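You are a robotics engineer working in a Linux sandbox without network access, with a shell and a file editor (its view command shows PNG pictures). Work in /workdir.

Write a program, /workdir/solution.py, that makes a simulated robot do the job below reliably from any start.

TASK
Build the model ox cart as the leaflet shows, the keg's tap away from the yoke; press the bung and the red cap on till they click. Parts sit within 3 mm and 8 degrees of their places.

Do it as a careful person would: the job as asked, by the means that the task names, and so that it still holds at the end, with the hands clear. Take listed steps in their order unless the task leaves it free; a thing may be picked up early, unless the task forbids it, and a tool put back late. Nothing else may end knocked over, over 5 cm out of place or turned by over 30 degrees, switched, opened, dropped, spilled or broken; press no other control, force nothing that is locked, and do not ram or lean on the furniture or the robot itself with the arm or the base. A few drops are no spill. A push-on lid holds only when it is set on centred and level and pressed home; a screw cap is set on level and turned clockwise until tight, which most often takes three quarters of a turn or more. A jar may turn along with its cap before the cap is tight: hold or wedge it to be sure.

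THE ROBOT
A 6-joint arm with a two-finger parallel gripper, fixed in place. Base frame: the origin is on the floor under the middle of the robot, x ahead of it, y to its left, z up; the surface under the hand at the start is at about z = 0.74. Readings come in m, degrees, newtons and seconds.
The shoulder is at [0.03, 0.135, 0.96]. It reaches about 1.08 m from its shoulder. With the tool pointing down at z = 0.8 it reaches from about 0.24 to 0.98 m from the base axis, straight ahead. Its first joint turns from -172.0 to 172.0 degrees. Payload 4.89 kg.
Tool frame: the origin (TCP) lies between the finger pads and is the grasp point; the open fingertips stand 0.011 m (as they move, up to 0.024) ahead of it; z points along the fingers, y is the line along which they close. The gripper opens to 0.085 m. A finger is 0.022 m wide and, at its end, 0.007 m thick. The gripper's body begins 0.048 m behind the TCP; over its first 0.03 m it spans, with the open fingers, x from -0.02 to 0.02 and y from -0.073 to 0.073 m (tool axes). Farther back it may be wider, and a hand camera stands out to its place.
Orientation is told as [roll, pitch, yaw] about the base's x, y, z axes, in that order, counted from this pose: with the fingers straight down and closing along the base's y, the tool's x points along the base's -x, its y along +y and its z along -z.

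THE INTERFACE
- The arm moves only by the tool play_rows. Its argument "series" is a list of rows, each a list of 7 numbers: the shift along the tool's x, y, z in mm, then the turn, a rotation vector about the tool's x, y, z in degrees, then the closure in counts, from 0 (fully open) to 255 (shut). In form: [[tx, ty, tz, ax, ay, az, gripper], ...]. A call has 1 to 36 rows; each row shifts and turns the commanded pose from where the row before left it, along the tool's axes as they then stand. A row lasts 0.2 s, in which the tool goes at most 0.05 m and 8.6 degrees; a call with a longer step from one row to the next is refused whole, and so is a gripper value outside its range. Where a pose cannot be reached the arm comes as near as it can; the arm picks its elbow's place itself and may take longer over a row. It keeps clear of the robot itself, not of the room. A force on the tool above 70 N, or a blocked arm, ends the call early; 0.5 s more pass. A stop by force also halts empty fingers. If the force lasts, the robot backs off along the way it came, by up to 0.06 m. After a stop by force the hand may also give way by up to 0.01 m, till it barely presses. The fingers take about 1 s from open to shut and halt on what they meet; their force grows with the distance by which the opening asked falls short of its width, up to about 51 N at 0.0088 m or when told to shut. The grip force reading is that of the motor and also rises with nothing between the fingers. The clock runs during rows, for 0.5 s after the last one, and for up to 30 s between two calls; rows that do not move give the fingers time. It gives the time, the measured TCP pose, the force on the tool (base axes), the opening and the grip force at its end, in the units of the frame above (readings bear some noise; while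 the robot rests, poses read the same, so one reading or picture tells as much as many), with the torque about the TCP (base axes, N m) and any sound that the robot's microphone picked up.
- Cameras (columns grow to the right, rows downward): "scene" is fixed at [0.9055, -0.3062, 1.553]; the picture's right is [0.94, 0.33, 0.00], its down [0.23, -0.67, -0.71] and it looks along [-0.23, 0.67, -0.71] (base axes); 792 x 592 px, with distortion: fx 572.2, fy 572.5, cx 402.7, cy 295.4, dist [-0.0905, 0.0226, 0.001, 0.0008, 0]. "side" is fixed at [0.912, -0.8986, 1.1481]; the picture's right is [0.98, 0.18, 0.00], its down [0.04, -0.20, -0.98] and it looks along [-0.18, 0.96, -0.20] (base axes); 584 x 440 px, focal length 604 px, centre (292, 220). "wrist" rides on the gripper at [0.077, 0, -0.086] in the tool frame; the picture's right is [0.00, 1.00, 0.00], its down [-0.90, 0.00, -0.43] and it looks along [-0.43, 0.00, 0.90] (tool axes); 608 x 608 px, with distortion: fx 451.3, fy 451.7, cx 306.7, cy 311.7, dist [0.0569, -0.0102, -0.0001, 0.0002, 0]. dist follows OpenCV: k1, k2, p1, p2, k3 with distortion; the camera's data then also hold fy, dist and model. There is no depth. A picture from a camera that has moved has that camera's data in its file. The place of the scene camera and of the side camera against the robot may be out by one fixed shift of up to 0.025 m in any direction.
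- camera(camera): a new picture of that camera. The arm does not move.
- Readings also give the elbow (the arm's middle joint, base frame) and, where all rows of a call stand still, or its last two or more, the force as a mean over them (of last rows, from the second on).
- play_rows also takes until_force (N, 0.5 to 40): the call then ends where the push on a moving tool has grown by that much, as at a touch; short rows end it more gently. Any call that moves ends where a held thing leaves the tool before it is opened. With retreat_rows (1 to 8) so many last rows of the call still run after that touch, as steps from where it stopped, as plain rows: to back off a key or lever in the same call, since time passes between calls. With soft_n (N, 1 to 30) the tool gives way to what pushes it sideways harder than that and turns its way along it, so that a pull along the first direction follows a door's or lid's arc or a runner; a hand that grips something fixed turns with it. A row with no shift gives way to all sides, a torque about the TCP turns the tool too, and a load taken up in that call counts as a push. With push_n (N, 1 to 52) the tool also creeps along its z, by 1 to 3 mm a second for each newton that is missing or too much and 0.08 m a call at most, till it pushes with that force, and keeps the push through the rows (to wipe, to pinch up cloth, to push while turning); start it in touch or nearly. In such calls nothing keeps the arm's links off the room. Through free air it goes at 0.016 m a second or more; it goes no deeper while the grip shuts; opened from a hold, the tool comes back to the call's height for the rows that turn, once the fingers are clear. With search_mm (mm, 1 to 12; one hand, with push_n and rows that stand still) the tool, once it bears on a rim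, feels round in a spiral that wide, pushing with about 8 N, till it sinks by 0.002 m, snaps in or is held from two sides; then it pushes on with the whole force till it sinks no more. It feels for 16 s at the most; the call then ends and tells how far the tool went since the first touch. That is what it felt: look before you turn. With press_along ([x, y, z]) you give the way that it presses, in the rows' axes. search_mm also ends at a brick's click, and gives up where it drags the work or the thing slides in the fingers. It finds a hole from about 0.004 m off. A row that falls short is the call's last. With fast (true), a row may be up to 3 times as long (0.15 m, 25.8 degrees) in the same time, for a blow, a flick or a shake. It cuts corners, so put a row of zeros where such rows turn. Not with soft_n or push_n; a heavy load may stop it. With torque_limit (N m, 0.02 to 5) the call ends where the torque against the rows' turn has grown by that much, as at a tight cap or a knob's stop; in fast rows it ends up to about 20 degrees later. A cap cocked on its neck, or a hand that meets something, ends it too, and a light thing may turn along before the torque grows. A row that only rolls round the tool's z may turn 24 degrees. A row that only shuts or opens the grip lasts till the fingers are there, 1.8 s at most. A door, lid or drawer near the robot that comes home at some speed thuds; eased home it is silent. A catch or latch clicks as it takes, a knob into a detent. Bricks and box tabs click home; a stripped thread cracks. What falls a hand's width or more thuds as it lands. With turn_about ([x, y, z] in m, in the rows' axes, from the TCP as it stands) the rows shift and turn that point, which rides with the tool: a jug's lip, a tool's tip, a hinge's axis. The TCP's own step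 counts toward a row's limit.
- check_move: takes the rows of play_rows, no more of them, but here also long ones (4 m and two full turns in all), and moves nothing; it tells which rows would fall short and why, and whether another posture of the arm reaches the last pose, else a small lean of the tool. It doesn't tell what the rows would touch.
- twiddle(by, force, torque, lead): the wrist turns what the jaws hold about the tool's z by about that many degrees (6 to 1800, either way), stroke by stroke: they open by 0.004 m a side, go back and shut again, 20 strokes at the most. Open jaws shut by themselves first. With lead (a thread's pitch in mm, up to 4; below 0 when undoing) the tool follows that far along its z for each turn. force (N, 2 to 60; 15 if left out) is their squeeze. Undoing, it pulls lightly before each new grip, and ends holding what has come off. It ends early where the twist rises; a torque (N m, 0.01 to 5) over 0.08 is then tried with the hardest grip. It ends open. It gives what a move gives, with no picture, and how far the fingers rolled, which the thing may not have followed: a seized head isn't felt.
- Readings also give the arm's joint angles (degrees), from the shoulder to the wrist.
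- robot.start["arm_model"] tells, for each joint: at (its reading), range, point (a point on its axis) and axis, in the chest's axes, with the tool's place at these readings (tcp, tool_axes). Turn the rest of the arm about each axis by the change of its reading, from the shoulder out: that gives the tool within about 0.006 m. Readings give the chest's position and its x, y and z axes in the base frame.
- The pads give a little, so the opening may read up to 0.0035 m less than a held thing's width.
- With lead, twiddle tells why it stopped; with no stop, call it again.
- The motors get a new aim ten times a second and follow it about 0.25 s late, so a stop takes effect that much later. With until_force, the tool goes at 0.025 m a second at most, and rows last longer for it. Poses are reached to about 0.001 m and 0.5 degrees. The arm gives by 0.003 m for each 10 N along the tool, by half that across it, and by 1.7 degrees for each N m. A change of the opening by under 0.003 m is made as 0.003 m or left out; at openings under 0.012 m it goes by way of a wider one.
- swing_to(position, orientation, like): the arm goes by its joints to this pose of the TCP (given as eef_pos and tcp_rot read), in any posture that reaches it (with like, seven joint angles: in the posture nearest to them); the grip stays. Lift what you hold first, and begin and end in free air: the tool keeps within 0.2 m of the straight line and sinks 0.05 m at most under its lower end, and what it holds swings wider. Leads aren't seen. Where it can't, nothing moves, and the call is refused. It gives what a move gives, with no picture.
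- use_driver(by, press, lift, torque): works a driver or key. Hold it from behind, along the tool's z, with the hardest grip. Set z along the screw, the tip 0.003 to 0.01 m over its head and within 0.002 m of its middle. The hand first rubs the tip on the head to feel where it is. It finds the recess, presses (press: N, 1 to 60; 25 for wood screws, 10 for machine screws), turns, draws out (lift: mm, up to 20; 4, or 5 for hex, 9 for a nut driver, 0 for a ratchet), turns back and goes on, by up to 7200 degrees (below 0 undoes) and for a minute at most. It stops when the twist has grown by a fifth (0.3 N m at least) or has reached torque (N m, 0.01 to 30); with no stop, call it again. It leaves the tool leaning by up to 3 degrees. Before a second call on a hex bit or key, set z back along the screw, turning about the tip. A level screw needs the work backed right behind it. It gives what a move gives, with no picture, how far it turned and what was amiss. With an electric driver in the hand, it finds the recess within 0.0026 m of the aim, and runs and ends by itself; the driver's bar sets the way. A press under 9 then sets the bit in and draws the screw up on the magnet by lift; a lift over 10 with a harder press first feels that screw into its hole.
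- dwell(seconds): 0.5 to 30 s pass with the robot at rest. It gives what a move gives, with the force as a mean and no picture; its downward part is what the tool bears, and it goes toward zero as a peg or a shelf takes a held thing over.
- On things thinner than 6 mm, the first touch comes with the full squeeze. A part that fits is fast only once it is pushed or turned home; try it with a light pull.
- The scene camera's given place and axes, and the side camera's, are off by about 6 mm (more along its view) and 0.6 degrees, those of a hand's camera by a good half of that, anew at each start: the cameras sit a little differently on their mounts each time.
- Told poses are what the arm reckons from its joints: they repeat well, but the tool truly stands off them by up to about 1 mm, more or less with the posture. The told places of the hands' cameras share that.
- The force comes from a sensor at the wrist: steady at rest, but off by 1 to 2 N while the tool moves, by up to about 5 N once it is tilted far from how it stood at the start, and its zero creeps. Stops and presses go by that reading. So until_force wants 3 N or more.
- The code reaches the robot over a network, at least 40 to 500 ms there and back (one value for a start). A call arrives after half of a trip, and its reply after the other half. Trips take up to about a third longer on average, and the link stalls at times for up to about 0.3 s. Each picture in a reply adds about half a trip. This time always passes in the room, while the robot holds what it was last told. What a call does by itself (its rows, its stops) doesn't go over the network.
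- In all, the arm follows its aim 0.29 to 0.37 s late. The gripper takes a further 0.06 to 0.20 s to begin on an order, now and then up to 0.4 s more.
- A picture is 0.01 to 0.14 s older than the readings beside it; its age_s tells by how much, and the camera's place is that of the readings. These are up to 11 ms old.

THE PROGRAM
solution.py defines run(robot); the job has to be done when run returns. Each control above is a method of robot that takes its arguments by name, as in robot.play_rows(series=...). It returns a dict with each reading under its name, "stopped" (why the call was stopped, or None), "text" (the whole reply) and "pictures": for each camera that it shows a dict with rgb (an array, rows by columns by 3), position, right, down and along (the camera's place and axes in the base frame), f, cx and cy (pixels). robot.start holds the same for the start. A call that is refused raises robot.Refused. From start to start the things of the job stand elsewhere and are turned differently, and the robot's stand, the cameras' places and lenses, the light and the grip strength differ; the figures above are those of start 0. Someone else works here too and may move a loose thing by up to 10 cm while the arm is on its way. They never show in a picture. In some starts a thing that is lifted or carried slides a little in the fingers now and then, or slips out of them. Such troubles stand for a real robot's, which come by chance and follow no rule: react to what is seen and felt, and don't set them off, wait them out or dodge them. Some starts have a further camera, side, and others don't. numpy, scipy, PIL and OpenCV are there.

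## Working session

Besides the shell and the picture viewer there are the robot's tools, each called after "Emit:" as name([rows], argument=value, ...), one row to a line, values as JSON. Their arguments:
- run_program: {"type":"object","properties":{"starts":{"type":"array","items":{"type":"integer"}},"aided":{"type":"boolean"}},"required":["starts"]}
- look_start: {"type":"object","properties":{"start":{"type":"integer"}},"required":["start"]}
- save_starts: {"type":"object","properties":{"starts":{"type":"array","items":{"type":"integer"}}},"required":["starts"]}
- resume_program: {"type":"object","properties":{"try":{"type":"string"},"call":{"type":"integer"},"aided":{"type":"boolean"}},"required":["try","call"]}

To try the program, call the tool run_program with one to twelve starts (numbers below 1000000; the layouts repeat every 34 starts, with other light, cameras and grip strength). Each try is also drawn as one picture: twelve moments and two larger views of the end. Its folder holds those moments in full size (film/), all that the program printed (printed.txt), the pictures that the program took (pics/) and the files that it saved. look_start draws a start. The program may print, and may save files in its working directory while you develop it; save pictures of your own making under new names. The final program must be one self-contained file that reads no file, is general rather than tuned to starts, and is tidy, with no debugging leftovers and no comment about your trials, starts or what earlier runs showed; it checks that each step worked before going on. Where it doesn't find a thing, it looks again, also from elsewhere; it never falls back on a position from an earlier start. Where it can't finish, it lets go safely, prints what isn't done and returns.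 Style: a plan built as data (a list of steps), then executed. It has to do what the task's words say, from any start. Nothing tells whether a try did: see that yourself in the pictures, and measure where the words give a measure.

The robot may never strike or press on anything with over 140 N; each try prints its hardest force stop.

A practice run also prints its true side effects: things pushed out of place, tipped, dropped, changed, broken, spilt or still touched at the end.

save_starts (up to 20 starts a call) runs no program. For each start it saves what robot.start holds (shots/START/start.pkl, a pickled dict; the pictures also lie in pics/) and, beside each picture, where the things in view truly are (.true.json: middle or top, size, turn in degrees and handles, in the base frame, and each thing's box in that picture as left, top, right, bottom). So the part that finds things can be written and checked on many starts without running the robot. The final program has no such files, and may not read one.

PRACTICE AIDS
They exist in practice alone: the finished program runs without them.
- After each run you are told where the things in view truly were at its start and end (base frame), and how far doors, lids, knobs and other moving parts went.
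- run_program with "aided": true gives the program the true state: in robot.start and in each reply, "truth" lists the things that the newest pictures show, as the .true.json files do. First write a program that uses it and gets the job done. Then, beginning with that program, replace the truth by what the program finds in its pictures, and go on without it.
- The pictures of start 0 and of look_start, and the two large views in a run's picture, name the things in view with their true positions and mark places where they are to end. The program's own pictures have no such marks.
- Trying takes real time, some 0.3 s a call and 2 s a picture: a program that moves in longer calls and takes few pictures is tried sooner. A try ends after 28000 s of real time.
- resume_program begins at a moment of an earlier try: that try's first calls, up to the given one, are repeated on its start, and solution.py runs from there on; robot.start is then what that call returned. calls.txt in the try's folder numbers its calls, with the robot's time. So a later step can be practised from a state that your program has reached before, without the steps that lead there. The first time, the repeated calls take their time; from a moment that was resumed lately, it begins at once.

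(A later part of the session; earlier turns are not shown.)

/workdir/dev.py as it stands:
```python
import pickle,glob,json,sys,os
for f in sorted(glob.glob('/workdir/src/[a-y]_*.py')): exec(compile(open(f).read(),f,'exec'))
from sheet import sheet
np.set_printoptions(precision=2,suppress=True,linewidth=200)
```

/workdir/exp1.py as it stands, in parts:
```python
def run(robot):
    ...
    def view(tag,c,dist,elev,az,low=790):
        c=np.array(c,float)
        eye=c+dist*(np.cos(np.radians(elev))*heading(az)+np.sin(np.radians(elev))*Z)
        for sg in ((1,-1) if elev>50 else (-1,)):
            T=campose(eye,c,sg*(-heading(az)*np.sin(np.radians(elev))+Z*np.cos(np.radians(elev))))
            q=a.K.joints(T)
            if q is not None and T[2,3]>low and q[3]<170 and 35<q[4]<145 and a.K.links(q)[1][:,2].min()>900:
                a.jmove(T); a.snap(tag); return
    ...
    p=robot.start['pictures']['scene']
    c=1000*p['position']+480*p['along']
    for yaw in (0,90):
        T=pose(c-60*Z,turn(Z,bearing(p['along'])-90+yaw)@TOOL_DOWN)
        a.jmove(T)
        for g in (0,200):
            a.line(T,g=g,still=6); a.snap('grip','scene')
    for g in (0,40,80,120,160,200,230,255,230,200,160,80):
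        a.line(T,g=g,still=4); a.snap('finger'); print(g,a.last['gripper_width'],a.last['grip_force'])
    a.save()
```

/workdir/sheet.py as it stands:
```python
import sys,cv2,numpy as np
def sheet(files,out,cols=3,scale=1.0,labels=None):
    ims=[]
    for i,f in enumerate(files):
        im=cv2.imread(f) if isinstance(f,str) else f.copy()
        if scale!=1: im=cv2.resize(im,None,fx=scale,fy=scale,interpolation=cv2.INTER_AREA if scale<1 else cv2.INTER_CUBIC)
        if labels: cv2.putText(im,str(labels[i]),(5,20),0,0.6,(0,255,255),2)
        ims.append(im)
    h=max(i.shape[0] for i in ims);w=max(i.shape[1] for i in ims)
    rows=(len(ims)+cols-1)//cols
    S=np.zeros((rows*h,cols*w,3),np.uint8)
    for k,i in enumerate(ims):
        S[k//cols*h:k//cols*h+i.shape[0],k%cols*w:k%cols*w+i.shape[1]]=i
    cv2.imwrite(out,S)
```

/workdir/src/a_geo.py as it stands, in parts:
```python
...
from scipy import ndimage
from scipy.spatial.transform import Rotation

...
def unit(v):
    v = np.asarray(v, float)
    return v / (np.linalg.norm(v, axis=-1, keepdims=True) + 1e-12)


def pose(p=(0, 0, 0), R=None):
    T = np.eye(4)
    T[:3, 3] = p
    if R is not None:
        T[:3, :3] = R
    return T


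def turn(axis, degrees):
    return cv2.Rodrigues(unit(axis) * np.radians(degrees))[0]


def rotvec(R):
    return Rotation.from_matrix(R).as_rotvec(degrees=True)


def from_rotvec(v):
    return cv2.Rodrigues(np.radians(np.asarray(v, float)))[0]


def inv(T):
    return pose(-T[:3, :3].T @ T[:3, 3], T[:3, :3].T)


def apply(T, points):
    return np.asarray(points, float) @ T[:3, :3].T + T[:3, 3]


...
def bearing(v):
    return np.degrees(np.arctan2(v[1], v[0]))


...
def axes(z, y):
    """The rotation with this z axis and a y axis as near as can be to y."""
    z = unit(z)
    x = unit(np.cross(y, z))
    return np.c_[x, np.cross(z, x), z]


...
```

View /workdir/v/a.png

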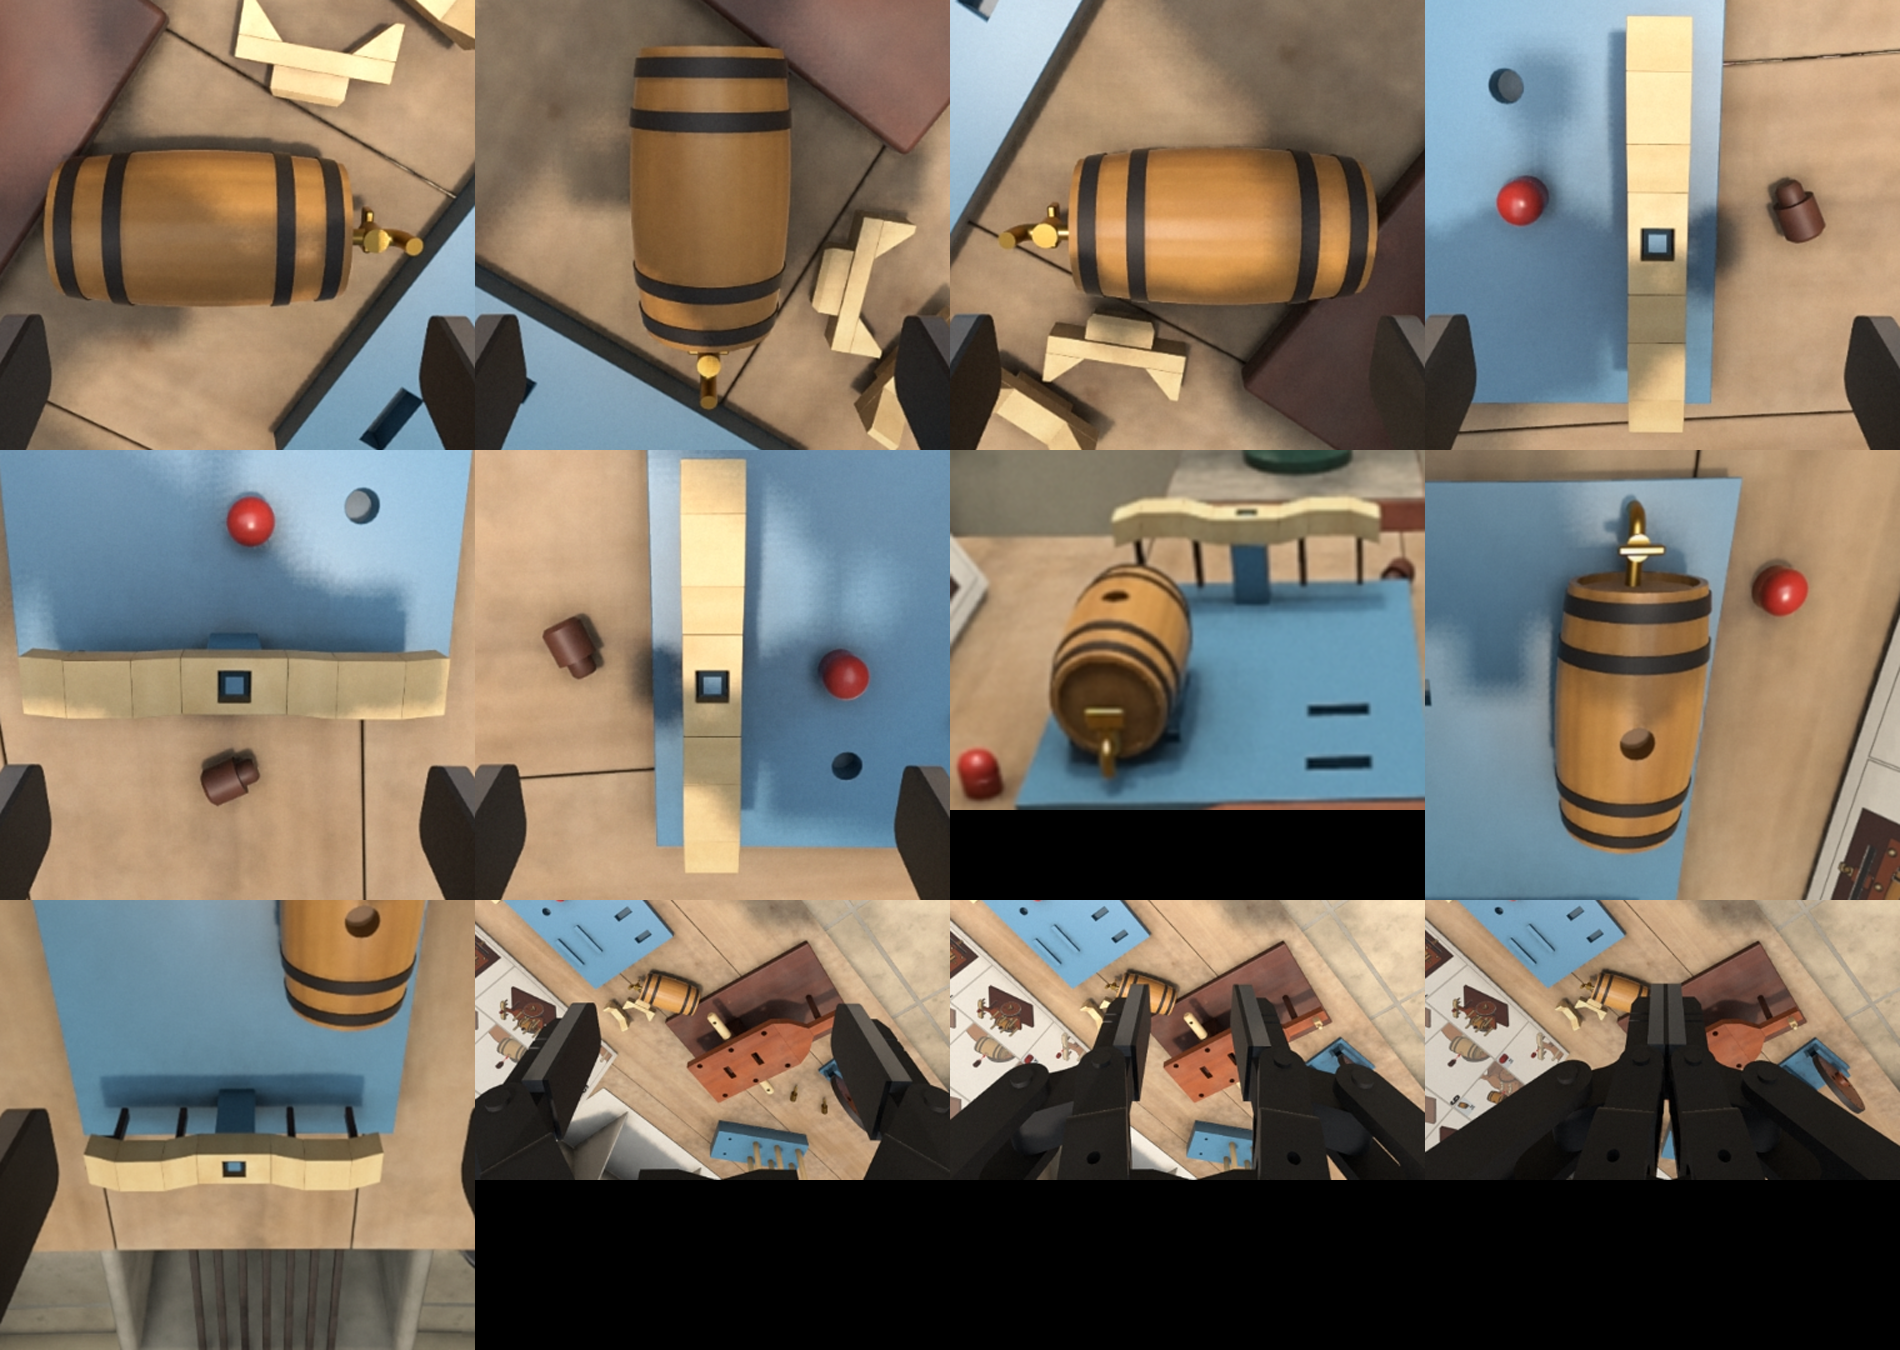

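```bash
cd /workdir; sed -i 's/^from scipy.spatial.transform import Rotation/from scipy.spatial import ConvexHull\nfrom scipy.spatial.transform import Rotation/' src/a_geo.py
cat > src/b_shape.py <<'E'


# ---------------------------------------------------------------- shapes

def lying(z, y=Z, at=(0, 0, 0)):
    """A pose for a primitive whose own z axis runs along z."""
    return pose(at, axes(z, y))


def circle(radius, n=24):
    a = 2 * np.pi * (np.arange(n) + 0.5) / n
    return radius * np.c_[np.cos(a), np.sin(a)]


def rectangle(x0, x1, y0, y1):
    return np.array([[x0, y0], [x1, y0], [x1, y1], [x0, y1]], float)


def mirrored(half):
    """An anticlockwise outline from its right half, given from the bottom up."""
    half = np.array(half, float)
    return np.r_[half, half[::-1] * [-1, 1]]


class Shape:
    """A thing as convex solids (for hiding and touching) and edges (for finding it in pictures)."""

    def __init__(self):
        self.solids, self.paints, self.lines = [], [], []

    def solid(self, points, paint=None, T=np.eye(4)):
        self.solids.append(apply(T, points))
        self.paints.append(paint)

    def line(self, T, a, b, n1, n2, sharp):
        """Edges from a to b between faces with normals n1 and n2. Unless sharp they show only in outline."""
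        R = T[:3, :3]
        n1, n2 = (np.broadcast_to(n, np.shape(a)) @ R.T for n in (n1, n2))
        self.lines.append(np.c_[apply(T, a), apply(T, b), n1, n2, np.broadcast_to(sharp, len(a))])

    def prism(self, outline, lo, hi, paint=None, T=np.eye(4), seen=True):
        outline = np.array(outline, float)
        low, high = (np.c_[outline, np.full(len(outline), z)] for z in (lo, hi))
        side = unit(np.cross(np.roll(low, -1, 0) - low, Z))
        before = np.roll(side, 1, 0)
        if seen:
            self.line(T, low, np.roll(low, -1, 0), side, -Z, True)
            self.line(T, high, np.roll(high, -1, 0), side, Z, True)
            self.line(T, low, high, before, side, (before * side).sum(1) < 0.85)
        pieces = [outline]
        if np.cross(before, side)[:, 2].min() < -1e-6:
            pieces, after, xs = [], np.roll(outline, -1, 0), np.unique(outline[:, 0])
            for x0, x1 in zip(xs, xs[1:]):
                spans = [(a, b) for a, b in zip(outline, after) if min(a[0], b[0]) <= x0 and max(a[0], b[0]) >= x1]
                pieces.append([(x, a[1] + (b[1] - a[1]) * (x - a[0]) / (b[0] - a[0]))
                               for a, b in spans for x in (x0, x1)])
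        for piece in pieces:
            self.solid([(x, y, z) for x, y in piece for z in (lo, hi)], paint, T)

    def box(self, x, y, z, paint=None, T=np.eye(4), seen=True):
        self.prism(rectangle(*x, *y), *z, paint, T, seen)

    def lathe(self, profile, paint=None, T=np.eye(4), n=24, rings=None, seen=True):
        """A convex turned piece from (radius, z) pairs; rings names the corners that show as edges."""
        profile = np.array(profile, float)
        hoops = [np.c_[circle(r, n), np.full(n, z)] for r, z in profile]
        self.solid(np.concatenate([h[::2] for h in hoops]), paint, T)
        if not seen:
            return
        out = unit(np.c_[circle(1, n) + np.roll(circle(1, n), -1, 0), np.zeros(n)])
        normals = [unit(dz * out - dr * Z) for dr, dz in np.diff(profile, axis=0)]
        normals = [np.tile(-Z, (n, 1))] + normals + [np.tile(Z, (n, 1))]
        for i, hoop in enumerate(hoops):
            sharp = normals[i][0] @ normals[i + 1][0] < 0.5 if rings is None else i in rings
            self.line(T, hoop, np.roll(hoop, -1, 0), normals[i], normals[i + 1], sharp)
            if i:
                self.line(T, hoops[i - 1], hoop, normals[i], np.roll(normals[i], 1, 0), False)

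    def rim(self, points, normal, T=np.eye(4)):
        """The rim of a hole."""
        self.line(T, points, np.roll(points, -1, 0), normal, normal, True)

    def opening(self, outline, z, T=np.eye(4)):
        self.rim(np.c_[outline, np.full(len(outline), z)], Z, T)

    def bore(self, radius, x, y, barrel, T):
        """The rim of a hole down z into a barrel of that radius which lies along x."""
        xy = circle(radius, 16)
        points = np.c_[xy + (x, y), np.sqrt(barrel ** 2 - xy[:, 1] ** 2)]
        self.rim(points, unit((points - (0, y, 0)) * (0, 1, 1)), T)

    def done(self):
        self.edges = np.concatenate(self.lines) if self.lines else np.zeros((0, 13))
        hulls = [np.unique(np.round(ConvexHull(s).equations, 4), axis=0) for s in self.solids]
        self.planes = np.concatenate(hulls).astype(np.float32)
        self.first = np.cumsum([0] + [len(h) for h in hulls[:-1]])
        self.corners = np.concatenate(self.solids)
        self.lo, self.hi = self.corners.min(0), self.corners.max(0)
        self.middle = (self.lo + self.hi) / 2
        self.radius = np.linalg.norm(self.corners - self.middle, axis=1).max()
        return self

    def distance(self, points):
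        """A lower bound of each point's distance, below zero inside."""
        d = points.astype(np.float32) @ self.planes[:, :3].T + self.planes[:, 3]
        return np.maximum.reduceat(d, self.first, 1).min(1)

    def hides(self, points, eye, grown=-0.25):
        """Which points this shape hides from the eye."""
        hidden = np.zeros(len(points), bool)
        way = unit(eye - points)
        near = np.linalg.norm(np.cross(way, self.middle - points), axis=1) < self.radius + abs(grown)
        if near.any():
            height = points[near].astype(np.float32) @ self.planes[:, :3].T + (self.planes[:, 3] - np.float32(grown))
            rate = way[near].astype(np.float32) @ self.planes[:, :3].T + np.float32(1e-9)
            reach = -height / rate
            enter = np.maximum.reduceat(np.where(rate < 0, reach, 0), self.first, 1)
            leave = np.minimum.reduceat(np.where(rate > 0, reach, 1e4), self.first, 1)
            far = np.linalg.norm(eye - points[near], axis=1)[:, None]
            hidden[near] = ((leave > np.maximum(enter, 0) + 0.2) & (enter < far)).any(1)
        return hidden

    def samples(self, eye, spacing):
        """Points on the edges that face the eye: edge numbers, places along them, and whether in outline."""
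        a, b, n1, n2, sharp = np.split(self.edges, [3, 6, 9, 12], 1)
        way = unit(eye - (a + b) / 2)
        f1, f2 = (n1 * way).sum(1), (n2 * way).sum(1)
        outline = f1 * f2 <= 0
        use = np.flatnonzero(outline | (sharp[:, 0] > 0) & (np.maximum(f1, f2) > 0.2))
        ends = np.r_[0, np.cumsum(np.linalg.norm(np.cross(b[use] - a[use], way[use]), axis=1))]
        along = np.arange(spacing / 2, ends[-1], spacing)
        i = np.searchsorted(ends, along) - 1
        return use[i], (along - ends[i]) / (ends[i + 1] - ends[i]), outline[use[i]]


def fingertip(opening):
    """How far the fingertips stand ahead of the TCP."""
    return np.sqrt(57.5 ** 2 - (opening / 2 - 5.7) ** 2) - 33.0
E
cat > src/d_view.py <<'E'


# ---------------------------------------------------------------- pictures and edge fitting

def camera_pose(picture):
    R = Rotation.from_matrix(np.c_[picture["right"], picture["down"], picture["along"]]).as_matrix()
    return pose(1000 * np.array(picture["position"]), R)


class View:
    """A picture, where it was taken from, and the shapes that ride with the camera and block it."""

    def __init__(self, picture, T, tool=None, blockers=()):
        self.T, self.tool, self.blockers = T, tool, list(blockers)
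        self.rgb = np.asarray(picture["rgb"])
        self.image = cv2.GaussianBlur(self.rgb.astype(np.float32), (0, 0), 0.6)
        self.focal = np.array([picture["f"], picture.get("fy", picture["f"])])
        self.centre = np.array([picture["cx"], picture["cy"]])
        self.k1, self.k2, self.p1, self.p2 = picture.get("dist", np.zeros(5))[:4]
        self.size = np.array(self.rgb.shape[1::-1])

    def bend(self, xy):
        x, y = xy[..., 0], xy[..., 1]
        r2 = np.minimum(x * x + y * y, 1.5)
        k = 1 + r2 * (self.k1 + self.k2 * r2)
        return np.stack([x * k + 2 * self.p1 * x * y + self.p2 * (r2 + 2 * x * x),
                         y * k + 2 * self.p2 * x * y + self.p1 * (r2 + 2 * y * y)], -1)

    def project(self, points):
        c = (points - self.T[:3, 3]) @ self.T[:3, :3]
        return self.bend(c[..., :2] / np.maximum(c[..., 2:], 1.0)) * self.focal + self.centre

    def rays(self, uv):
        want = xy = (np.asarray(uv, float) - self.centre) / self.focal
        for _ in range(5):
            xy = xy + want - self.bend(xy)
        return np.concatenate([xy, np.ones(xy.shape[:-1] + (1,))], -1) @ self.T[:3, :3].T

    def on_level(self, uv, z):
        way = self.rays(uv)
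        return self.T[:3, 3] + way * (z - self.T[2, 3]) / np.minimum(way[..., 2:], -0.02)

    def inside(self, uv, margin=3):
        return np.all((uv > margin) & (uv < self.size - 1 - margin), -1)

    def sees(self, points, others=()):
        """Which points lie in the picture with nothing in front of them."""
        seen = self.inside(self.project(points))
        for shape, T in [*self.blockers, *others]:
            back = inv(T)
            seen[seen] = ~shape.hides(apply(back, points[seen]), apply(back, self.T[:3, 3]), 0.3)
        return seen


def read(image, uv):
    uv = uv.astype(np.float32)
    return cv2.remap(image, uv[..., 0], uv[..., 1], cv2.INTER_LINEAR, borderMode=cv2.BORDER_REPLICATE)


class Trace:
    """The visible edges of a shape at a pose, as points of one view with the normals across them."""

    def __init__(self, shape, T, view, others=(), count=350):
        eye = apply(inv(T), view.T[:3, 3])
        pixel = np.linalg.norm(eye - shape.middle) / view.focal[0]
        edge, t, outline = shape.samples(eye, max(2.0 * pixel, 14 * shape.radius / count))
        a, b = shape.edges[edge, :3], shape.edges[edge, 3:6]
        local = a + t[:, None] * (b - a)
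        keep = view.sees(apply(T, local), others) if len(local) else np.zeros(0, bool)
        if keep.any():
            keep[keep] = ~shape.hides(local[keep], eye)
        self.view, self.edge, self.t, self.outline, self.local = view, edge[keep], t[keep], outline[keep], local[keep]
        points = apply(T, self.local)
        self.uv = view.project(points)
        along = unit(view.project(points + 0.1 * unit(b - a)[keep] @ T[:3, :3].T) - self.uv)
        self.normal = along[:, ::-1] * [1, -1]

    def search(self, reach):
        """For each point, the offset (px) of the best picture edge within reach, and its contrast."""
        if not len(self.uv):
            self.offset = self.contrast = np.zeros(0)
            return self
        s = np.arange(-reach - 1, reach + 1.01, 0.5)
        line = self.uv[:, None] + s[:, None] * self.normal[:, None]
        side = (self.normal[:, ::-1] * [1, -1])[:, None]
        profile = sum(read(self.view.image, line + k * side) for k in (-1, 0, 1)) / 3
        slope = np.linalg.norm(profile[:, 2:] - profile[:, :-2], axis=2)
        mid = slope[:, 1:-1]
        peak = (mid >= slope[:, :-2]) & (mid > slope[:, 2:])
        contrast = mid / (20 + profile[:, 2:-2].mean(2))
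        merit = peak * np.minimum(contrast, 0.3) * np.exp(-0.5 * (s[2:-2] / (0.6 * reach)) ** 2)
        i, rows = merit.argmax(1), np.arange(len(mid))
        before, here, after = slope[rows, i], slope[rows, i + 1], slope[rows, i + 2]
        self.offset = s[i + 2] + 0.25 * np.clip((after - before) / (2 * here - before - after + 1e-6), -1, 1)
        self.contrast = contrast[rows, i] * peak[rows, i]
        self.goal = ((self.uv + self.offset[:, None] * self.normal) * self.normal).sum(1)
        return self

    def errors(self, T, scale):
        """Misfits (px) at pose T, their weights, the points, and the misfits' gradients by the points."""
        points = apply(T, self.local)
        miss = self.goal - (self.view.project(points) * self.normal).sum(1)
        weight = np.clip((self.contrast - 0.03) / 0.1, 0, 1) * np.clip(1 - (miss / scale) ** 2, 0, 1) ** 2
        c = (points - self.view.T[:3, 3]) @ self.view.T[:3, :3]
        across = np.c_[self.normal, -(self.normal * c[:, :2]).sum(1) / c[:, 2]] * self.view.focal[0] / c[:, 2:]
        return miss, weight, points, across @ self.view.T[:3, :3].T


def nudged(T, step):
    """T shifted (mm) and turned about its own origin (degrees) in the outer axes."""
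    return pose(T[:3, 3] + step[:3], from_rotvec(step[3:]) @ T[:3, :3])


def gradient(points, across, about):
    return np.c_[across, np.radians(np.cross(points - about, across))]


def fit(shape, T, views, spread, others=(), reaches=(8, 5, 3, 2), prior=None):
    """Refines a pose on the edges in the views; spread is how far (mm, degrees) it may be from the prior."""
    prior = T if prior is None else prior
    stiff = np.diag(1 / np.square(np.asarray(spread, float))) if np.ndim(spread) == 1 else spread
    for reach in reaches:
        traces = [Trace(shape, T, v, others).search(reach) for v in views]
        traces = [t for t in traces if len(t.uv)]
        for scale in (1.5, 1.0, 0.7):
            H = stiff.copy()
            g = stiff @ np.r_[prior[:3, 3] - T[:3, 3], rotvec(prior[:3, :3] @ T[:3, :3].T)]
            for trace in traces:
                miss, weight, points, across = trace.errors(T, max(scale * reach, 1.3))
                J = gradient(points, across, T[:3, 3])
                weight = weight / (0.3 * reach) ** 2
                H, g = H + J.T @ (J * weight[:, None]), g + J.T @ (weight * miss)
            T = nudged(T, np.linalg.solve(H, g))
    return T


def agreement(shape, T, views, others=()):
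    """The share of a shape's visible edges that the views show, and how many edge points were looked at."""
    traces = [Trace(shape, T, v, others).search(2) for v in views]
    hits = np.concatenate([(np.abs(t.offset) < 1.0) * np.clip((t.contrast - 0.03) / 0.07, 0, 1) for t in traces])
    return (hits.mean() if len(hits) else 0.0), len(hits)
E
cat > shapefit.py <<'E'
from dev import *
from scipy.optimize import least_squares
import scipy.sparse as sp
MOUNT0=pose([77,0,-86],Rotation.from_matrix(np.array([[0,1,0],[-0.9022,0,-0.4313],[-0.4313,0,0.9022]]).T).as_matrix())
def handblock(w):
    s=Shape(); t=fingertip(w)
    for k in (-1,1):
        T=pose((0,0,0),np.diag([k,k,1.]))
        s.box((-11,11),(w/2,w/2+9),(t-38,t),T=T,seen=False)
        s.box((-12,12),(w/2,w/2+15),(t-38,t-14),T=T,seen=False)
        s.box((-15,15),(w/2-1,w/2+32),(t-60,t-36),T=T,seen=False)
        s.box((-20,20),(w/2+4,75),(-78,t-45),T=T,seen=False)
    s.box((-20,20),(-40,40),(-78,-62),seen=False)
    return s.done()
def load(run):
    L=pickle.load(open(f'/workdir/runs/{run}/log.pkl','rb'))
    W=[l for l in L if l['pic']['rgb'].shape[0]==608]
    Ms=[inv(l['T'])@camera_pose(l['pic']) for l in W]
    M=pose(np.median([m[:3,3] for m in Ms],0),Rotation.from_matrix([m[:3,:3] for m in Ms]).mean().as_matrix())
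    V=[]
    for l in L:
        if l['pic']['rgb'].shape[0]!=608: V.append(None); continue
        tool=camera_pose(l['pic'])@inv(M)
        v=View(l['pic'],tool@M,tool,[(handblock(1000*l['last']['gripper_width']),tool)]); v.tag=l['tag']; v.w=1000*l['last']['gripper_width']; V.append(v)
    return L,V,M
def draw(shape,T,v,s=3,others=(),pad=15,box=None,extra=()):
    t=Trace(shape,T,v,others,count=1500).search(2)
    if not len(t.uv): return np.zeros((10,10,3),np.uint8)
    lo=np.maximum(t.uv.min(0)-pad,0).astype(int); hi=np.minimum(t.uv.max(0)+pad,v.size).astype(int)
    if box is not None: lo,hi=np.array(box[:2]),np.array(box[2:])
    im=cv2.resize(v.rgb[lo[1]:hi[1],lo[0]:hi[0],::-1],None,fx=s,fy=s,interpolation=cv2.INTER_CUBIC)
    for u,o,c in zip(t.uv,t.offset,t.contrast):
        p=((u-lo+.5)*s-.5); cv2.circle(im,(int(p[0]*16),int(p[1]*16)),14,(0,255,0) if abs(o)<1 and c>.05 else (255,0,255),-1,cv2.LINE_AA,4)
    return im
def fitto(im,n): 
    k=n/max(im.shape[:2]); return cv2.resize(im,None,fx=k,fy=k,interpolation=cv2.INTER_AREA)
def shapefit(build,P,free,groups,reaches=(8,6,4,3,2,2,2),mounts=None,vsd=0.3,spread=(5,5,5,3,3,3),psd=3):
    """groups: list of dict(T, views, run, [spread]); mounts: dict run->mount (free if given)"""
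    P=dict(P); P0=dict(P)
    for g in groups: g.setdefault('T0',g['T'].copy())
    runs=list(mounts) if mounts else []
    allv=[v for g in groups for v in g['views']]; allv=list({id(v):v for v in allv}.values()); vi={id(v):i for i,v in enumerate(allv)}
    for v in allv: v.d=getattr(v,'d',np.zeros(6))
    nf=len(free); n=nf+6*len(groups)+6*len(runs)+6*len(allv)
    og=nf; om=og+6*len(groups); ov=om+6*len(runs)
    for reach in reaches:
        S=build(P).done(); dE=[]
        for k in free:
            Q=dict(P); Q[k]+=1e-3; dE.append((np.concatenate(build(Q).lines)-S.edges)[:,:6]/1e-3)
        tr=[(gi,Trace(S,g['T'],v,g.get('others',()),count=900).search(reach)) for gi,g in enumerate(groups) for v in g['views']]
        H=np.zeros((n,n)); b=np.zeros(n); res=[]
        for i,k in enumerate(free): H[i,i]+=1/psd**2; b[i]+=(P0[k]-P[k])/psd**2
        for gi,g in enumerate(groups):
            w=1/np.square(np.array(g.get('spread',spread),float)); s=slice(og+6*gi,og+6*gi+6); H[s,s]+=np.diag(w); b[s]+=w*np.r_[g['T0'][:3,3]-g['T'][:3,3],rotvec(g['T0'][:3,:3]@g['T'][:3,:3].T)]
        for ri,r in enumerate(runs):
            s=slice(om+6*ri,om+6*ri+6); H[s,s]+=np.diag([.1]*3+[4]*3)
        for i,v in enumerate(allv):
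            w=1/np.square([vsd]*3+[vsd/8]*3); s=slice(ov+6*i,ov+6*i+6); H[s,s]+=np.diag(w); b[s]-=w*v.d
        for gi,t in tr:
            if not len(t.uv): continue
            g=groups[gi]; T=g['T']; v=t.view
            miss,w,pts,ac=t.errors(T,max(reach*1.2,1.5)); w=w/(0.3*reach)**2/4
            J=np.zeros((len(miss),n))
            for i,d in enumerate(dE):
                dp=d[t.edge,:3]*(1-t.t[:,None])+d[t.edge,3:]*t.t[:,None]; J[:,i]=((dp@T[:3,:3].T)*ac).sum(1)
            J[:,og+6*gi:og+6*gi+6]=gradient(pts,ac,T[:3,3])
            Jc=-gradient(pts,ac,v.T[:3,3]); i=vi[id(v)]
            J[:,ov+6*i:ov+6*i+6]=Jc
            if runs:
                R=v.tool[:3,:3]; ri=runs.index(g['run']); J[:,om+6*ri:om+6*ri+6]=np.c_[Jc[:,:3]@R,Jc[:,3:]@R]
            H+=J.T@(J*w[:,None]); b+=J.T@(w*miss); res.append(miss[w>0.2*w.max()])
        x=np.linalg.solve(H,b)
        for i,k in enumerate(free): P[k]+=x[i]
        for gi,g in enumerate(groups): g['T']=nudged(g['T'],x[og+6*gi:og+6*gi+6])
        for ri,r in enumerate(runs): mounts[r]=nudged(mounts[r],x[om+6*ri:om+6*ri+6])
        for i,v in enumerate(allv):
            d=x[ov+6*i:ov+6*i+6]; v.d=v.d+d
            if not runs: v.T=nudged(v.T,d)
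        if runs:
            for g in groups:
                for v in g['views']: v.T=nudged(v.tool@mounts[g['run']],v.d)
    sd=np.sqrt(np.diag(np.linalg.inv(H)))
    print('rms',np.sqrt(np.mean(np.concatenate(res)**2)).round(3),'; '.join(f'{k}={P[k]:.2f}({sd[i]:.2f})' for i,k in enumerate(free)))
    return P
E
cat > fit_frame.py <<'E'
from shapefit import *
def frame(p):
    s=Shape(); g=type('g',(),p)
    s.box((-g.bx,g.bx),(-g.by,g.by),(0,g.bz))
    out=[(g.x0,-g.w),(g.x1,-g.w),(g.x2,-g.w2),(g.x3,-g.w3),(g.x3,g.w3),(g.x2,g.w2),(g.x1,g.w),(g.x0,g.w)]
    s.prism(out,g.z0,g.z1)
    s.box((g.x3,g.x4),(-g.w3,g.w3),(g.z0p,g.z1p))
    s.box((g.px-g.pw,g.px+g.pw),(-g.pw,g.pw),(g.z1p,g.pz))
    s.lathe([(g.pr,g.pz),(g.pr,g.pz2-1),(g.pr-.7,g.pz2)],T=pose((g.px,0,0)))
    for x in (g.h0,g.h1,g.h2):
        for y in (-g.hy,g.hy): s.opening(circle(g.hr,16)+(x,y),g.z1)
    for x in (g.s0,g.s1): s.opening(rectangle(x-g.sx,x+g.sx,-g.sy,g.sy),g.z1)
    for k in (-1,1):
        s.lathe([(g.ar,50),(g.ar,g.al-g.ac),(g.ar2,g.al)],T=lying(k*Y,at=(g.ax,0,g.az)),n=32)
        s.bore(g.pinr,k*g.piny,0,g.ar,pose((g.ax,0,g.az),turn(Z,90)))
    s.lathe([(g.cr,-g.cy),(g.cr,g.cy)],T=lying(Y,at=(g.ax,0,g.az)))
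    s.lathe([(g.lr,g.bz),(g.lr,g.z0p)],T=pose((g.lx,0,0)))
    s.box((g.ax-20,g.ax+20),(-25,25),(g.bz,g.z0),seen=False)
    return s
P=dict(bx=155,by=100,bz=10,x0=-130,x1=42,x2=65,x3=87,x4=154,w=50,w2=36,w3=9,z0=92,z1=104,z0p=92,z1p=104,px=141,pw=5.5,pz=117,pr=3.5,pz2=126,h0=-109,h1=-45,h2=20,hy=41,hr=5,s0=-73,s1=-17,sx=5.6,sy=14.6,ar=8,al=105,ac=3,ar2=5.5,ax=-45,az=82,pinr=3.2,piny=91,cr=13,cy=50,lr=5,lx=100)
if __name__=='__main__':
    L1,V1,M1=load('005_start1'); L2,V2,M2=load('006_start19')
    G=[dict(T=pose([504,378,740],turn(Z,44)),views=V1[:16],run=1,spread=(3,3,.3,.01,.01,1)),dict(T=pose([431,516,740],turn(Z,-142)),views=V2[:6],run=2,spread=(3,3,.3,.01,.01,1))]
    mounts={1:M1,2:M2}
    P=shapefit(frame,P,['z1'],G,reaches=(14,14,10,10,8,8,6),mounts=mounts)
    P=shapefit(frame,P,list(P),G,reaches=(8,6,5,4,3,3,2,2,2),mounts=mounts)
    for r,M in ((1,M1),(2,M2)): print(mounts[r][:3,3]-MOUNT0[:3,3],rotvec(mounts[r][:3,:3]@MOUNT0[:3,:3].T),'told',M[:3,3]-MOUNT0[:3,3])
    for g in G: print(g['T'][:3,3],bearing(g['T'][:3,0])); print(np.array([v.d for v in g['views']]).T)
    S=frame(P).done()
    sheet([draw(S,G[0]['T'],V1[i],1.6,box=(0,80,608,530)) for i in (9,15,1,14)],'v/a.png',2)
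    pickle.dump((P,mounts),open('v/frame.pkl','wb'))
E
time python3 fit_frame.py
```

```text
rms 1.697 z1=102.39(0.11)
rms 0.419 bx=155.69(0.29); by=100.36(0.19); bz=15.48(0.16); x0=-131.17(0.25); x1=39.69(0.17); x2=62.81(0.26); x3=86.38(0.17); x4=153.24(0.30); w=50.47(0.10); w2=36.46(0.22); w3=8.72(0.03); z0=90.62(0.21); z1=104.78(0.22); z0p=90.99(0.23); z1p=104.47(0.23); px=141.54(0.29); pw=5.03(0.06); pz=116.21(0.29); pr=1.45(0.13); pz2=125.47(1.21); h0=-110.02(0.22); h1=-45.45(0.11); h2=19.19(0.08); hy=41.38(0.08); hr=4.87(0.02); s0=-73.72(0.15); s1=-17.19(0.06); sx=5.53(0.03); sy=14.59(0.05); ar=7.99(0.03); al=105.74(0.23); ac=2.87(0.22); ar2=5.71(0.23); ax=-45.43(0.09); az=78.68(0.19); pinr=3.11(0.05); piny=92.37(0.19); cr=12.45(0.13); cy=47.67(0.18); lr=2.96(0.10); lx=102.85(0.22)
[5.22 0.11 2.3 ] [0.07 0.04 0.26] told [-0.46 -0.2   0.2 ]
[  4.54   0.16 -10.66] [-0.15 -0.07  0.12] told [-1.15  0.3   1.4 ]
[502.93 377.8  739.4 ] 44.3510296254957
[[-0.05  0.2   0.13 -0.03 -0.   -0.06 -0.22 -0.05  0.02  0.25  0.14 -0.18  0.15  0.17 -0.39 -0.07]
 [-0.1  -0.15 -0.02  0.1   0.1   0.18 -0.2  -0.09 -0.17 -0.07 -0.08 -0.07  0.12  0.52  0.04 -0.1 ]
 [-0.15 -0.09  0.14 -0.17 -0.02 -0.17  0.14 -0.04 -0.11 -0.15  0.04 -0.09  0.52  0.35 -0.2   0.58]
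 [-0.02 -0.04 -0.01  0.    0.02  0.02 -0.01  0.02  0.01  0.03 -0.05 -0.02  0.02  0.05  0.07 -0.02]
 [ 0.01 -0.03 -0.02 -0.01 -0.02  0.01  0.02  0.03 -0.03  0.03  0.04 -0.   -0.   -0.   -0.    0.01]
 [-0.01 -0.01 -0.    0.02  0.01 -0.01  0.    0.05  0.01 -0.    0.02 -0.01  0.    0.01  0.01  0.02]]
[429.75 516.73 740.  ] -141.9499857729152
[[ 0.14 -0.11  0.03 -0.   -0.   -0.05]
 [ 0.04 -0.02 -0.03 -0.01  0.09 -0.07]
 [-0.08  0.12 -0.03 -0.19 -0.05  0.23]
 [ 0.03 -0.02  0.   -0.02  0.   -0.02]
 [ 0.01  0.    0.02  0.01  0.03  0.03]
 [ 0.02 -0.01  0.    0.01 -0.01 -0.01]]
real	0m6.321s
user	0m9.718s
sys	0m0.640s
```

View /workdir/v/a.png

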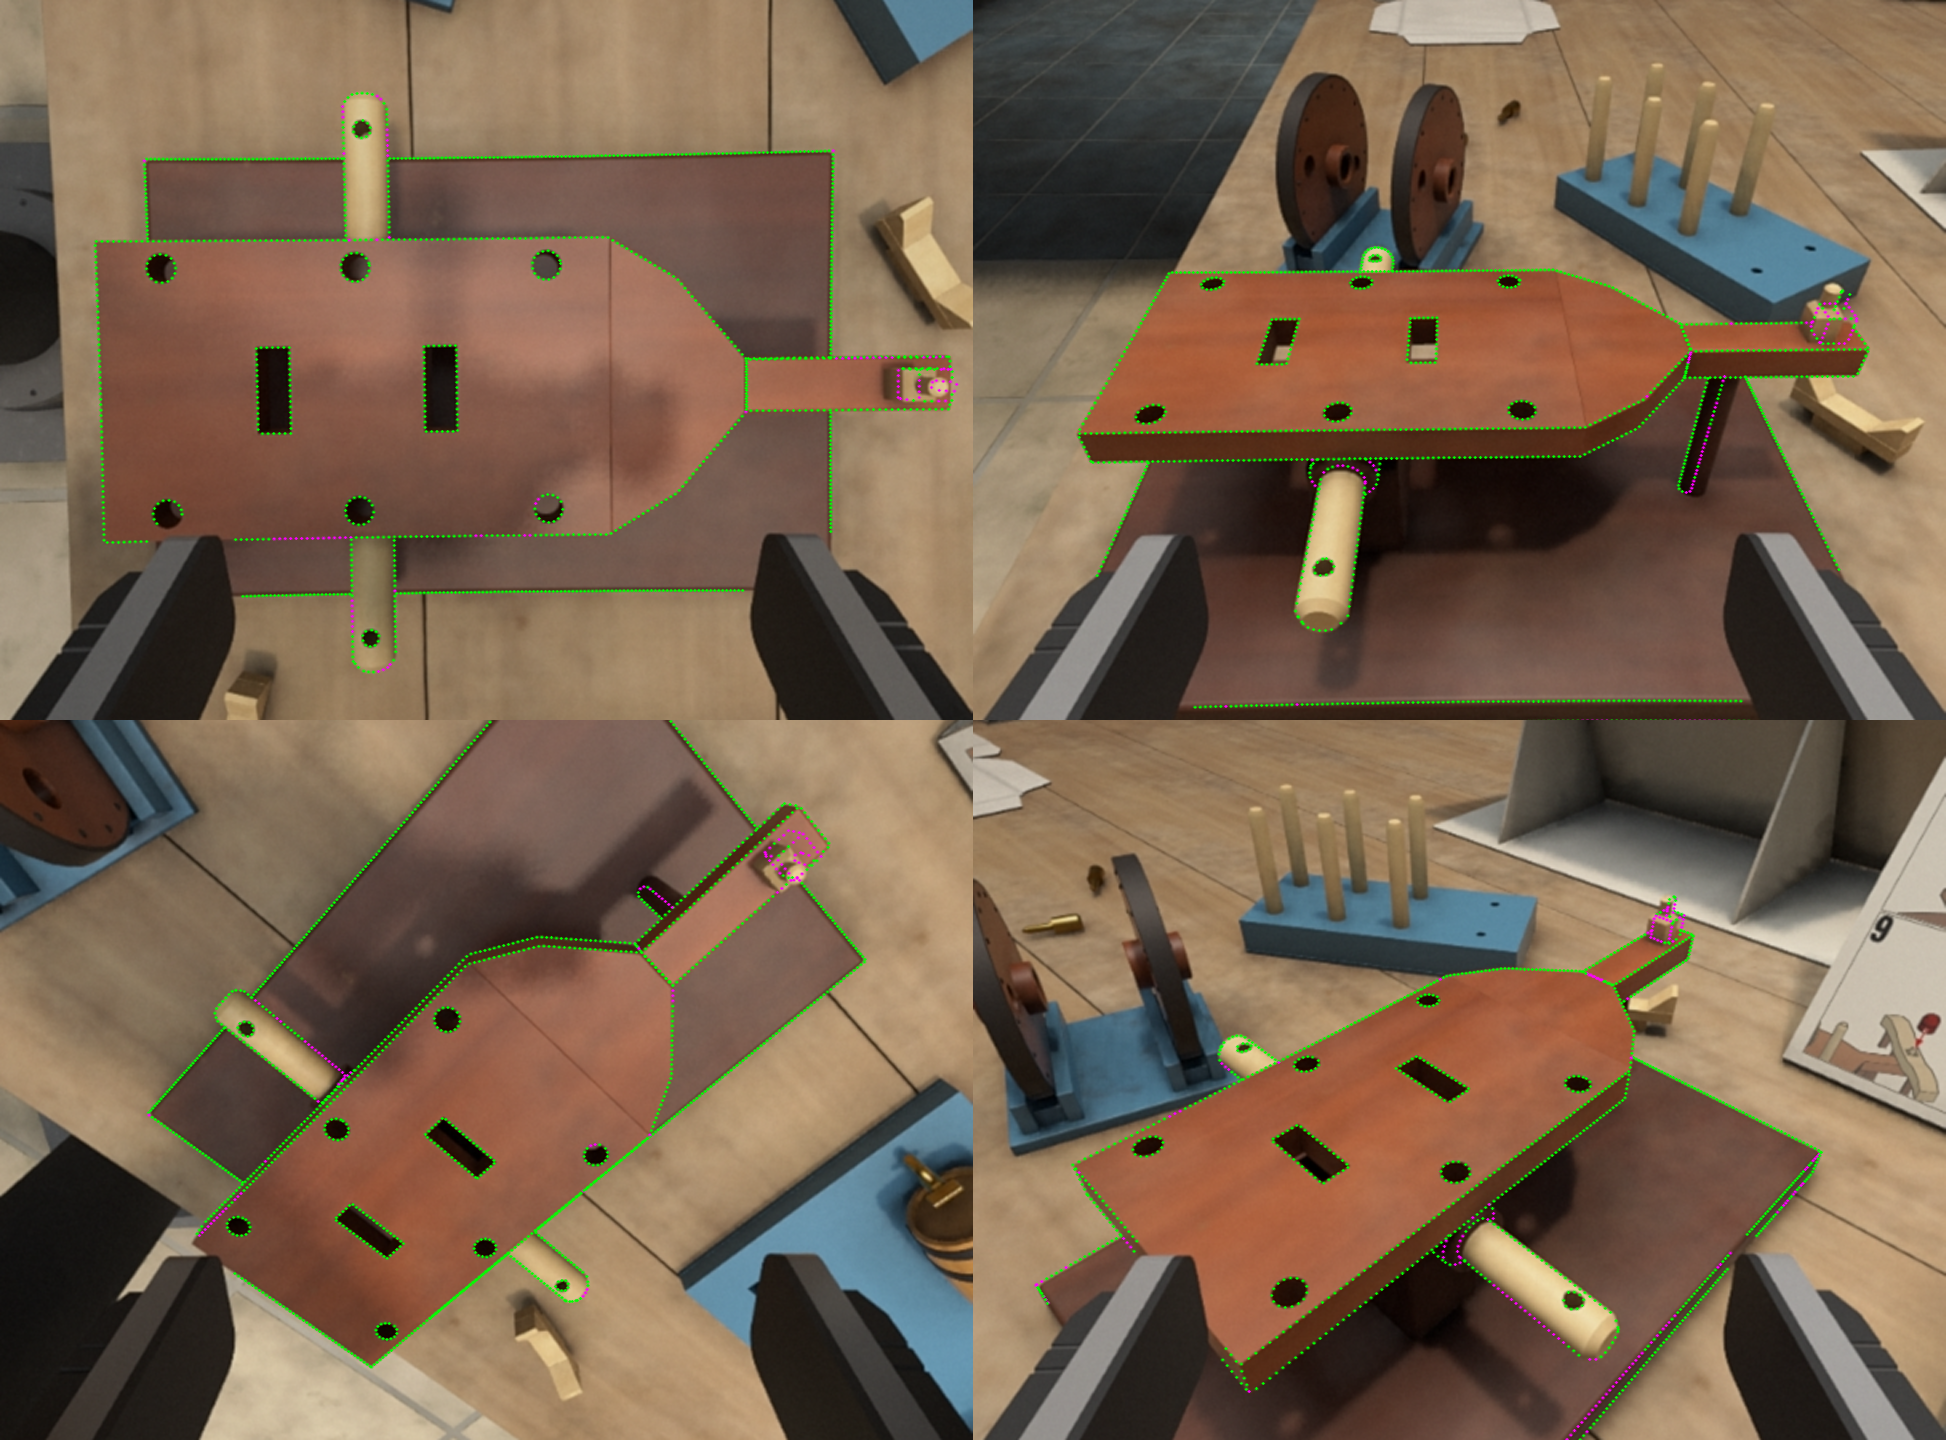

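```bash
cd /workdir; python3 - <<'E'
s=open('shapefit.py').read()
s=s.replace("psd=3):","psd=3,lens=False):")
s=s.replace("n=nf+6*len(groups)+6*len(runs)+6*len(allv)","n=nf+6*len(groups)+6*len(runs)+6*len(allv)+4*len(runs); ol=n-4*len(runs)")
s=s.replace("        for i,v in enumerate(allv):\n            w=1/np","        for i in range(ol,n): H[i,i]+=1e-2 if lens else 1e9\n        for i,v in enumerate(allv):\n            w=1/np")
s=s.replace("            H+=J.T@(J*w","""                xy=(t.uv-v.centre)/v.focal; rad=(xy*t.normal).sum(1)
                J[:,ol+4*ri:ol+4*ri+4]=np.c_[rad,t.normal,rad*(xy**2).sum(1)*4.5]
                if g.get('hand'): J[:,ov+6*i:ov+6*i+6]=0
            H+=J.T@(J*w""")
s=s.replace("        if runs:\n            for g in groups:","""        if runs:
            for v in allv:
                ri=runs.index([g['run'] for g in groups if any(v is u for u in g['views'])][0]); d=x[ol+4*ri:ol+4*ri+4]
                v.focal=v.focal+d[0]; v.centre=v.centre+d[1:3]; v.k1+=d[3]*0.01
            for g in groups:""")
open('shapefit.py','w').write(s)
s=open('fit_frame.py').read()
s=s.replace("px=141","px=137").replace("lx=100","lx=106").replace("az=82","az=78.5").replace("bz=10","bz=15").replace("z0=92","z0=90").replace("z0p=92","z0p=90")
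s=s.replace("    for r,M in","    P=shapefit(frame,P,list(P),G,reaches=(3,3,2,2,2,2,2,2),mounts=mounts,lens=True)\n    for g in G: v=g['views'][0]; print(v.focal,v.centre,v.k1)\n    for r,M in")
s=s.replace("sheet([draw(S,G[0]['T'],V1[i],1.6,box=(0,80,608,530)) for i in (9,15,1,14)],'v/a.png',2)","""ims=[]
    for i in (9,15,1,14,12,0,3,6):
        u=V1[i].project(apply(G[0]['T'],[137,0,112])).astype(int); ims.append(draw(S,G[0]['T'],V1[i],5,box=(max(0,u[0]-35),max(u[1]-35,0),u[0]+35,u[1]+35)))
    sheet(ims,'v/a.png',4)""")
open('fit_frame.py','w').write(s)
E
time python3 fit_frame.py
```

```text
rms 1.039 z1=104.07(0.10)
rms 0.413 bx=155.64(0.29); by=100.32(0.19); bz=15.49(0.16); x0=-131.14(0.25); x1=39.74(0.17); x2=62.83(0.26); x3=86.35(0.17); x4=153.21(0.30); w=50.46(0.10); w2=36.41(0.22); w3=8.72(0.03); z0=90.59(0.21); z1=104.73(0.22); z0p=90.96(0.23); z1p=104.46(0.23); px=136.20(0.26); pw=5.06(0.04); pz=116.44(0.27); pr=2.75(0.07); pz2=127.14(0.35); h0=-110.00(0.22); h1=-45.44(0.11); h2=19.18(0.08); hy=41.37(0.08); hr=4.87(0.02); s0=-73.70(0.15); s1=-17.19(0.06); sx=5.53(0.03); sy=14.59(0.05); ar=7.98(0.03); al=105.68(0.23); ac=2.99(0.24); ar2=5.84(0.20); ax=-45.43(0.10); az=78.63(0.19); pinr=3.11(0.05); piny=92.36(0.19); cr=12.54(0.10); cy=50.24(0.12); lr=5.82(0.06); lx=106.01(0.21)
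rms 0.403 bx=155.20(0.31); by=100.06(0.20); bz=15.79(0.15); x0=-131.04(0.25); x1=39.70(0.17); x2=62.76(0.26); x3=86.30(0.17); x4=153.02(0.30); w=50.44(0.10); w2=36.45(0.22); w3=8.72(0.03); z0=90.75(0.21); z1=104.86(0.22); z0p=91.13(0.23); z1p=104.60(0.23); px=136.08(0.27); pw=5.09(0.04); pz=116.63(0.27); pr=2.73(0.07); pz2=127.30(0.35); h0=-109.94(0.22); h1=-45.43(0.11); h2=19.16(0.08); hy=41.36(0.09); hr=4.86(0.02); s0=-73.69(0.15); s1=-17.19(0.06); sx=5.53(0.03); sy=14.58(0.05); ar=7.98(0.03); al=105.58(0.23); ac=2.97(0.24); ar2=5.85(0.20); ax=-45.39(0.10); az=78.74(0.19); pinr=3.10(0.05); piny=92.29(0.19); cr=12.48(0.10); cy=50.18(0.13); lr=5.82(0.06); lx=105.82(0.22)
[453.81 454.21] [306.14 312.28] 0.06260258171756937
[455.  455.4] [306.54 312.27] 0.059685373106000805
[ 5.76 -0.02  0.96] [ 0.11 -0.01  0.27] told [-0.46 -0.2   0.2 ]
[  5.54   0.19 -12.76] [-0.14 -0.15  0.15] told [-1.15  0.3   1.4 ]
[502.92 377.8  739.31] 44.362381635067905
[[-0.04  0.18  0.12 -0.06 -0.03 -0.06 -0.16  0.    0.01  0.23  0.11 -0.21  0.22  0.16 -0.33 -0.14]
 [-0.09 -0.12  0.    0.06  0.06  0.15 -0.22 -0.09 -0.2  -0.1  -0.07 -0.09  0.03  0.56  0.11  0.01]
 [-0.12 -0.01  0.35 -0.2  -0.05 -0.12  0.34  0.02 -0.14 -0.24 -0.02 -0.16  0.42  0.33 -0.15  0.44]
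 [-0.02 -0.05  0.    0.    0.03  0.03 -0.02  0.02  0.02  0.04 -0.06 -0.03  0.02  0.03  0.06 -0.01]
 [ 0.02 -0.03 -0.01 -0.03 -0.03  0.    0.02  0.05 -0.03  0.03  0.04 -0.   -0.01 -0.    0.01  0.02]
 [-0.01 -0.   -0.01  0.02  0.01 -0.    0.01  0.04  0.   -0.    0.02 -0.01 -0.01 -0.    0.02  0.03]]
[429.75 516.74 740.  ] -141.96942442266783
[[ 0.14 -0.13  0.05  0.01 -0.01 -0.05]
 [ 0.05 -0.02 -0.02 -0.01  0.07 -0.08]
 [-0.13  0.05  0.03 -0.2  -0.06  0.3 ]
 [ 0.03 -0.02  0.01 -0.02  0.01 -0.02]
 [ 0.02  0.    0.03  0.01  0.02  0.03]
 [ 0.02 -0.01  0.    0.01 -0.01 -0.01]]
real	0m9.281s
user	0m15.565s
sys	0m0.535s
```

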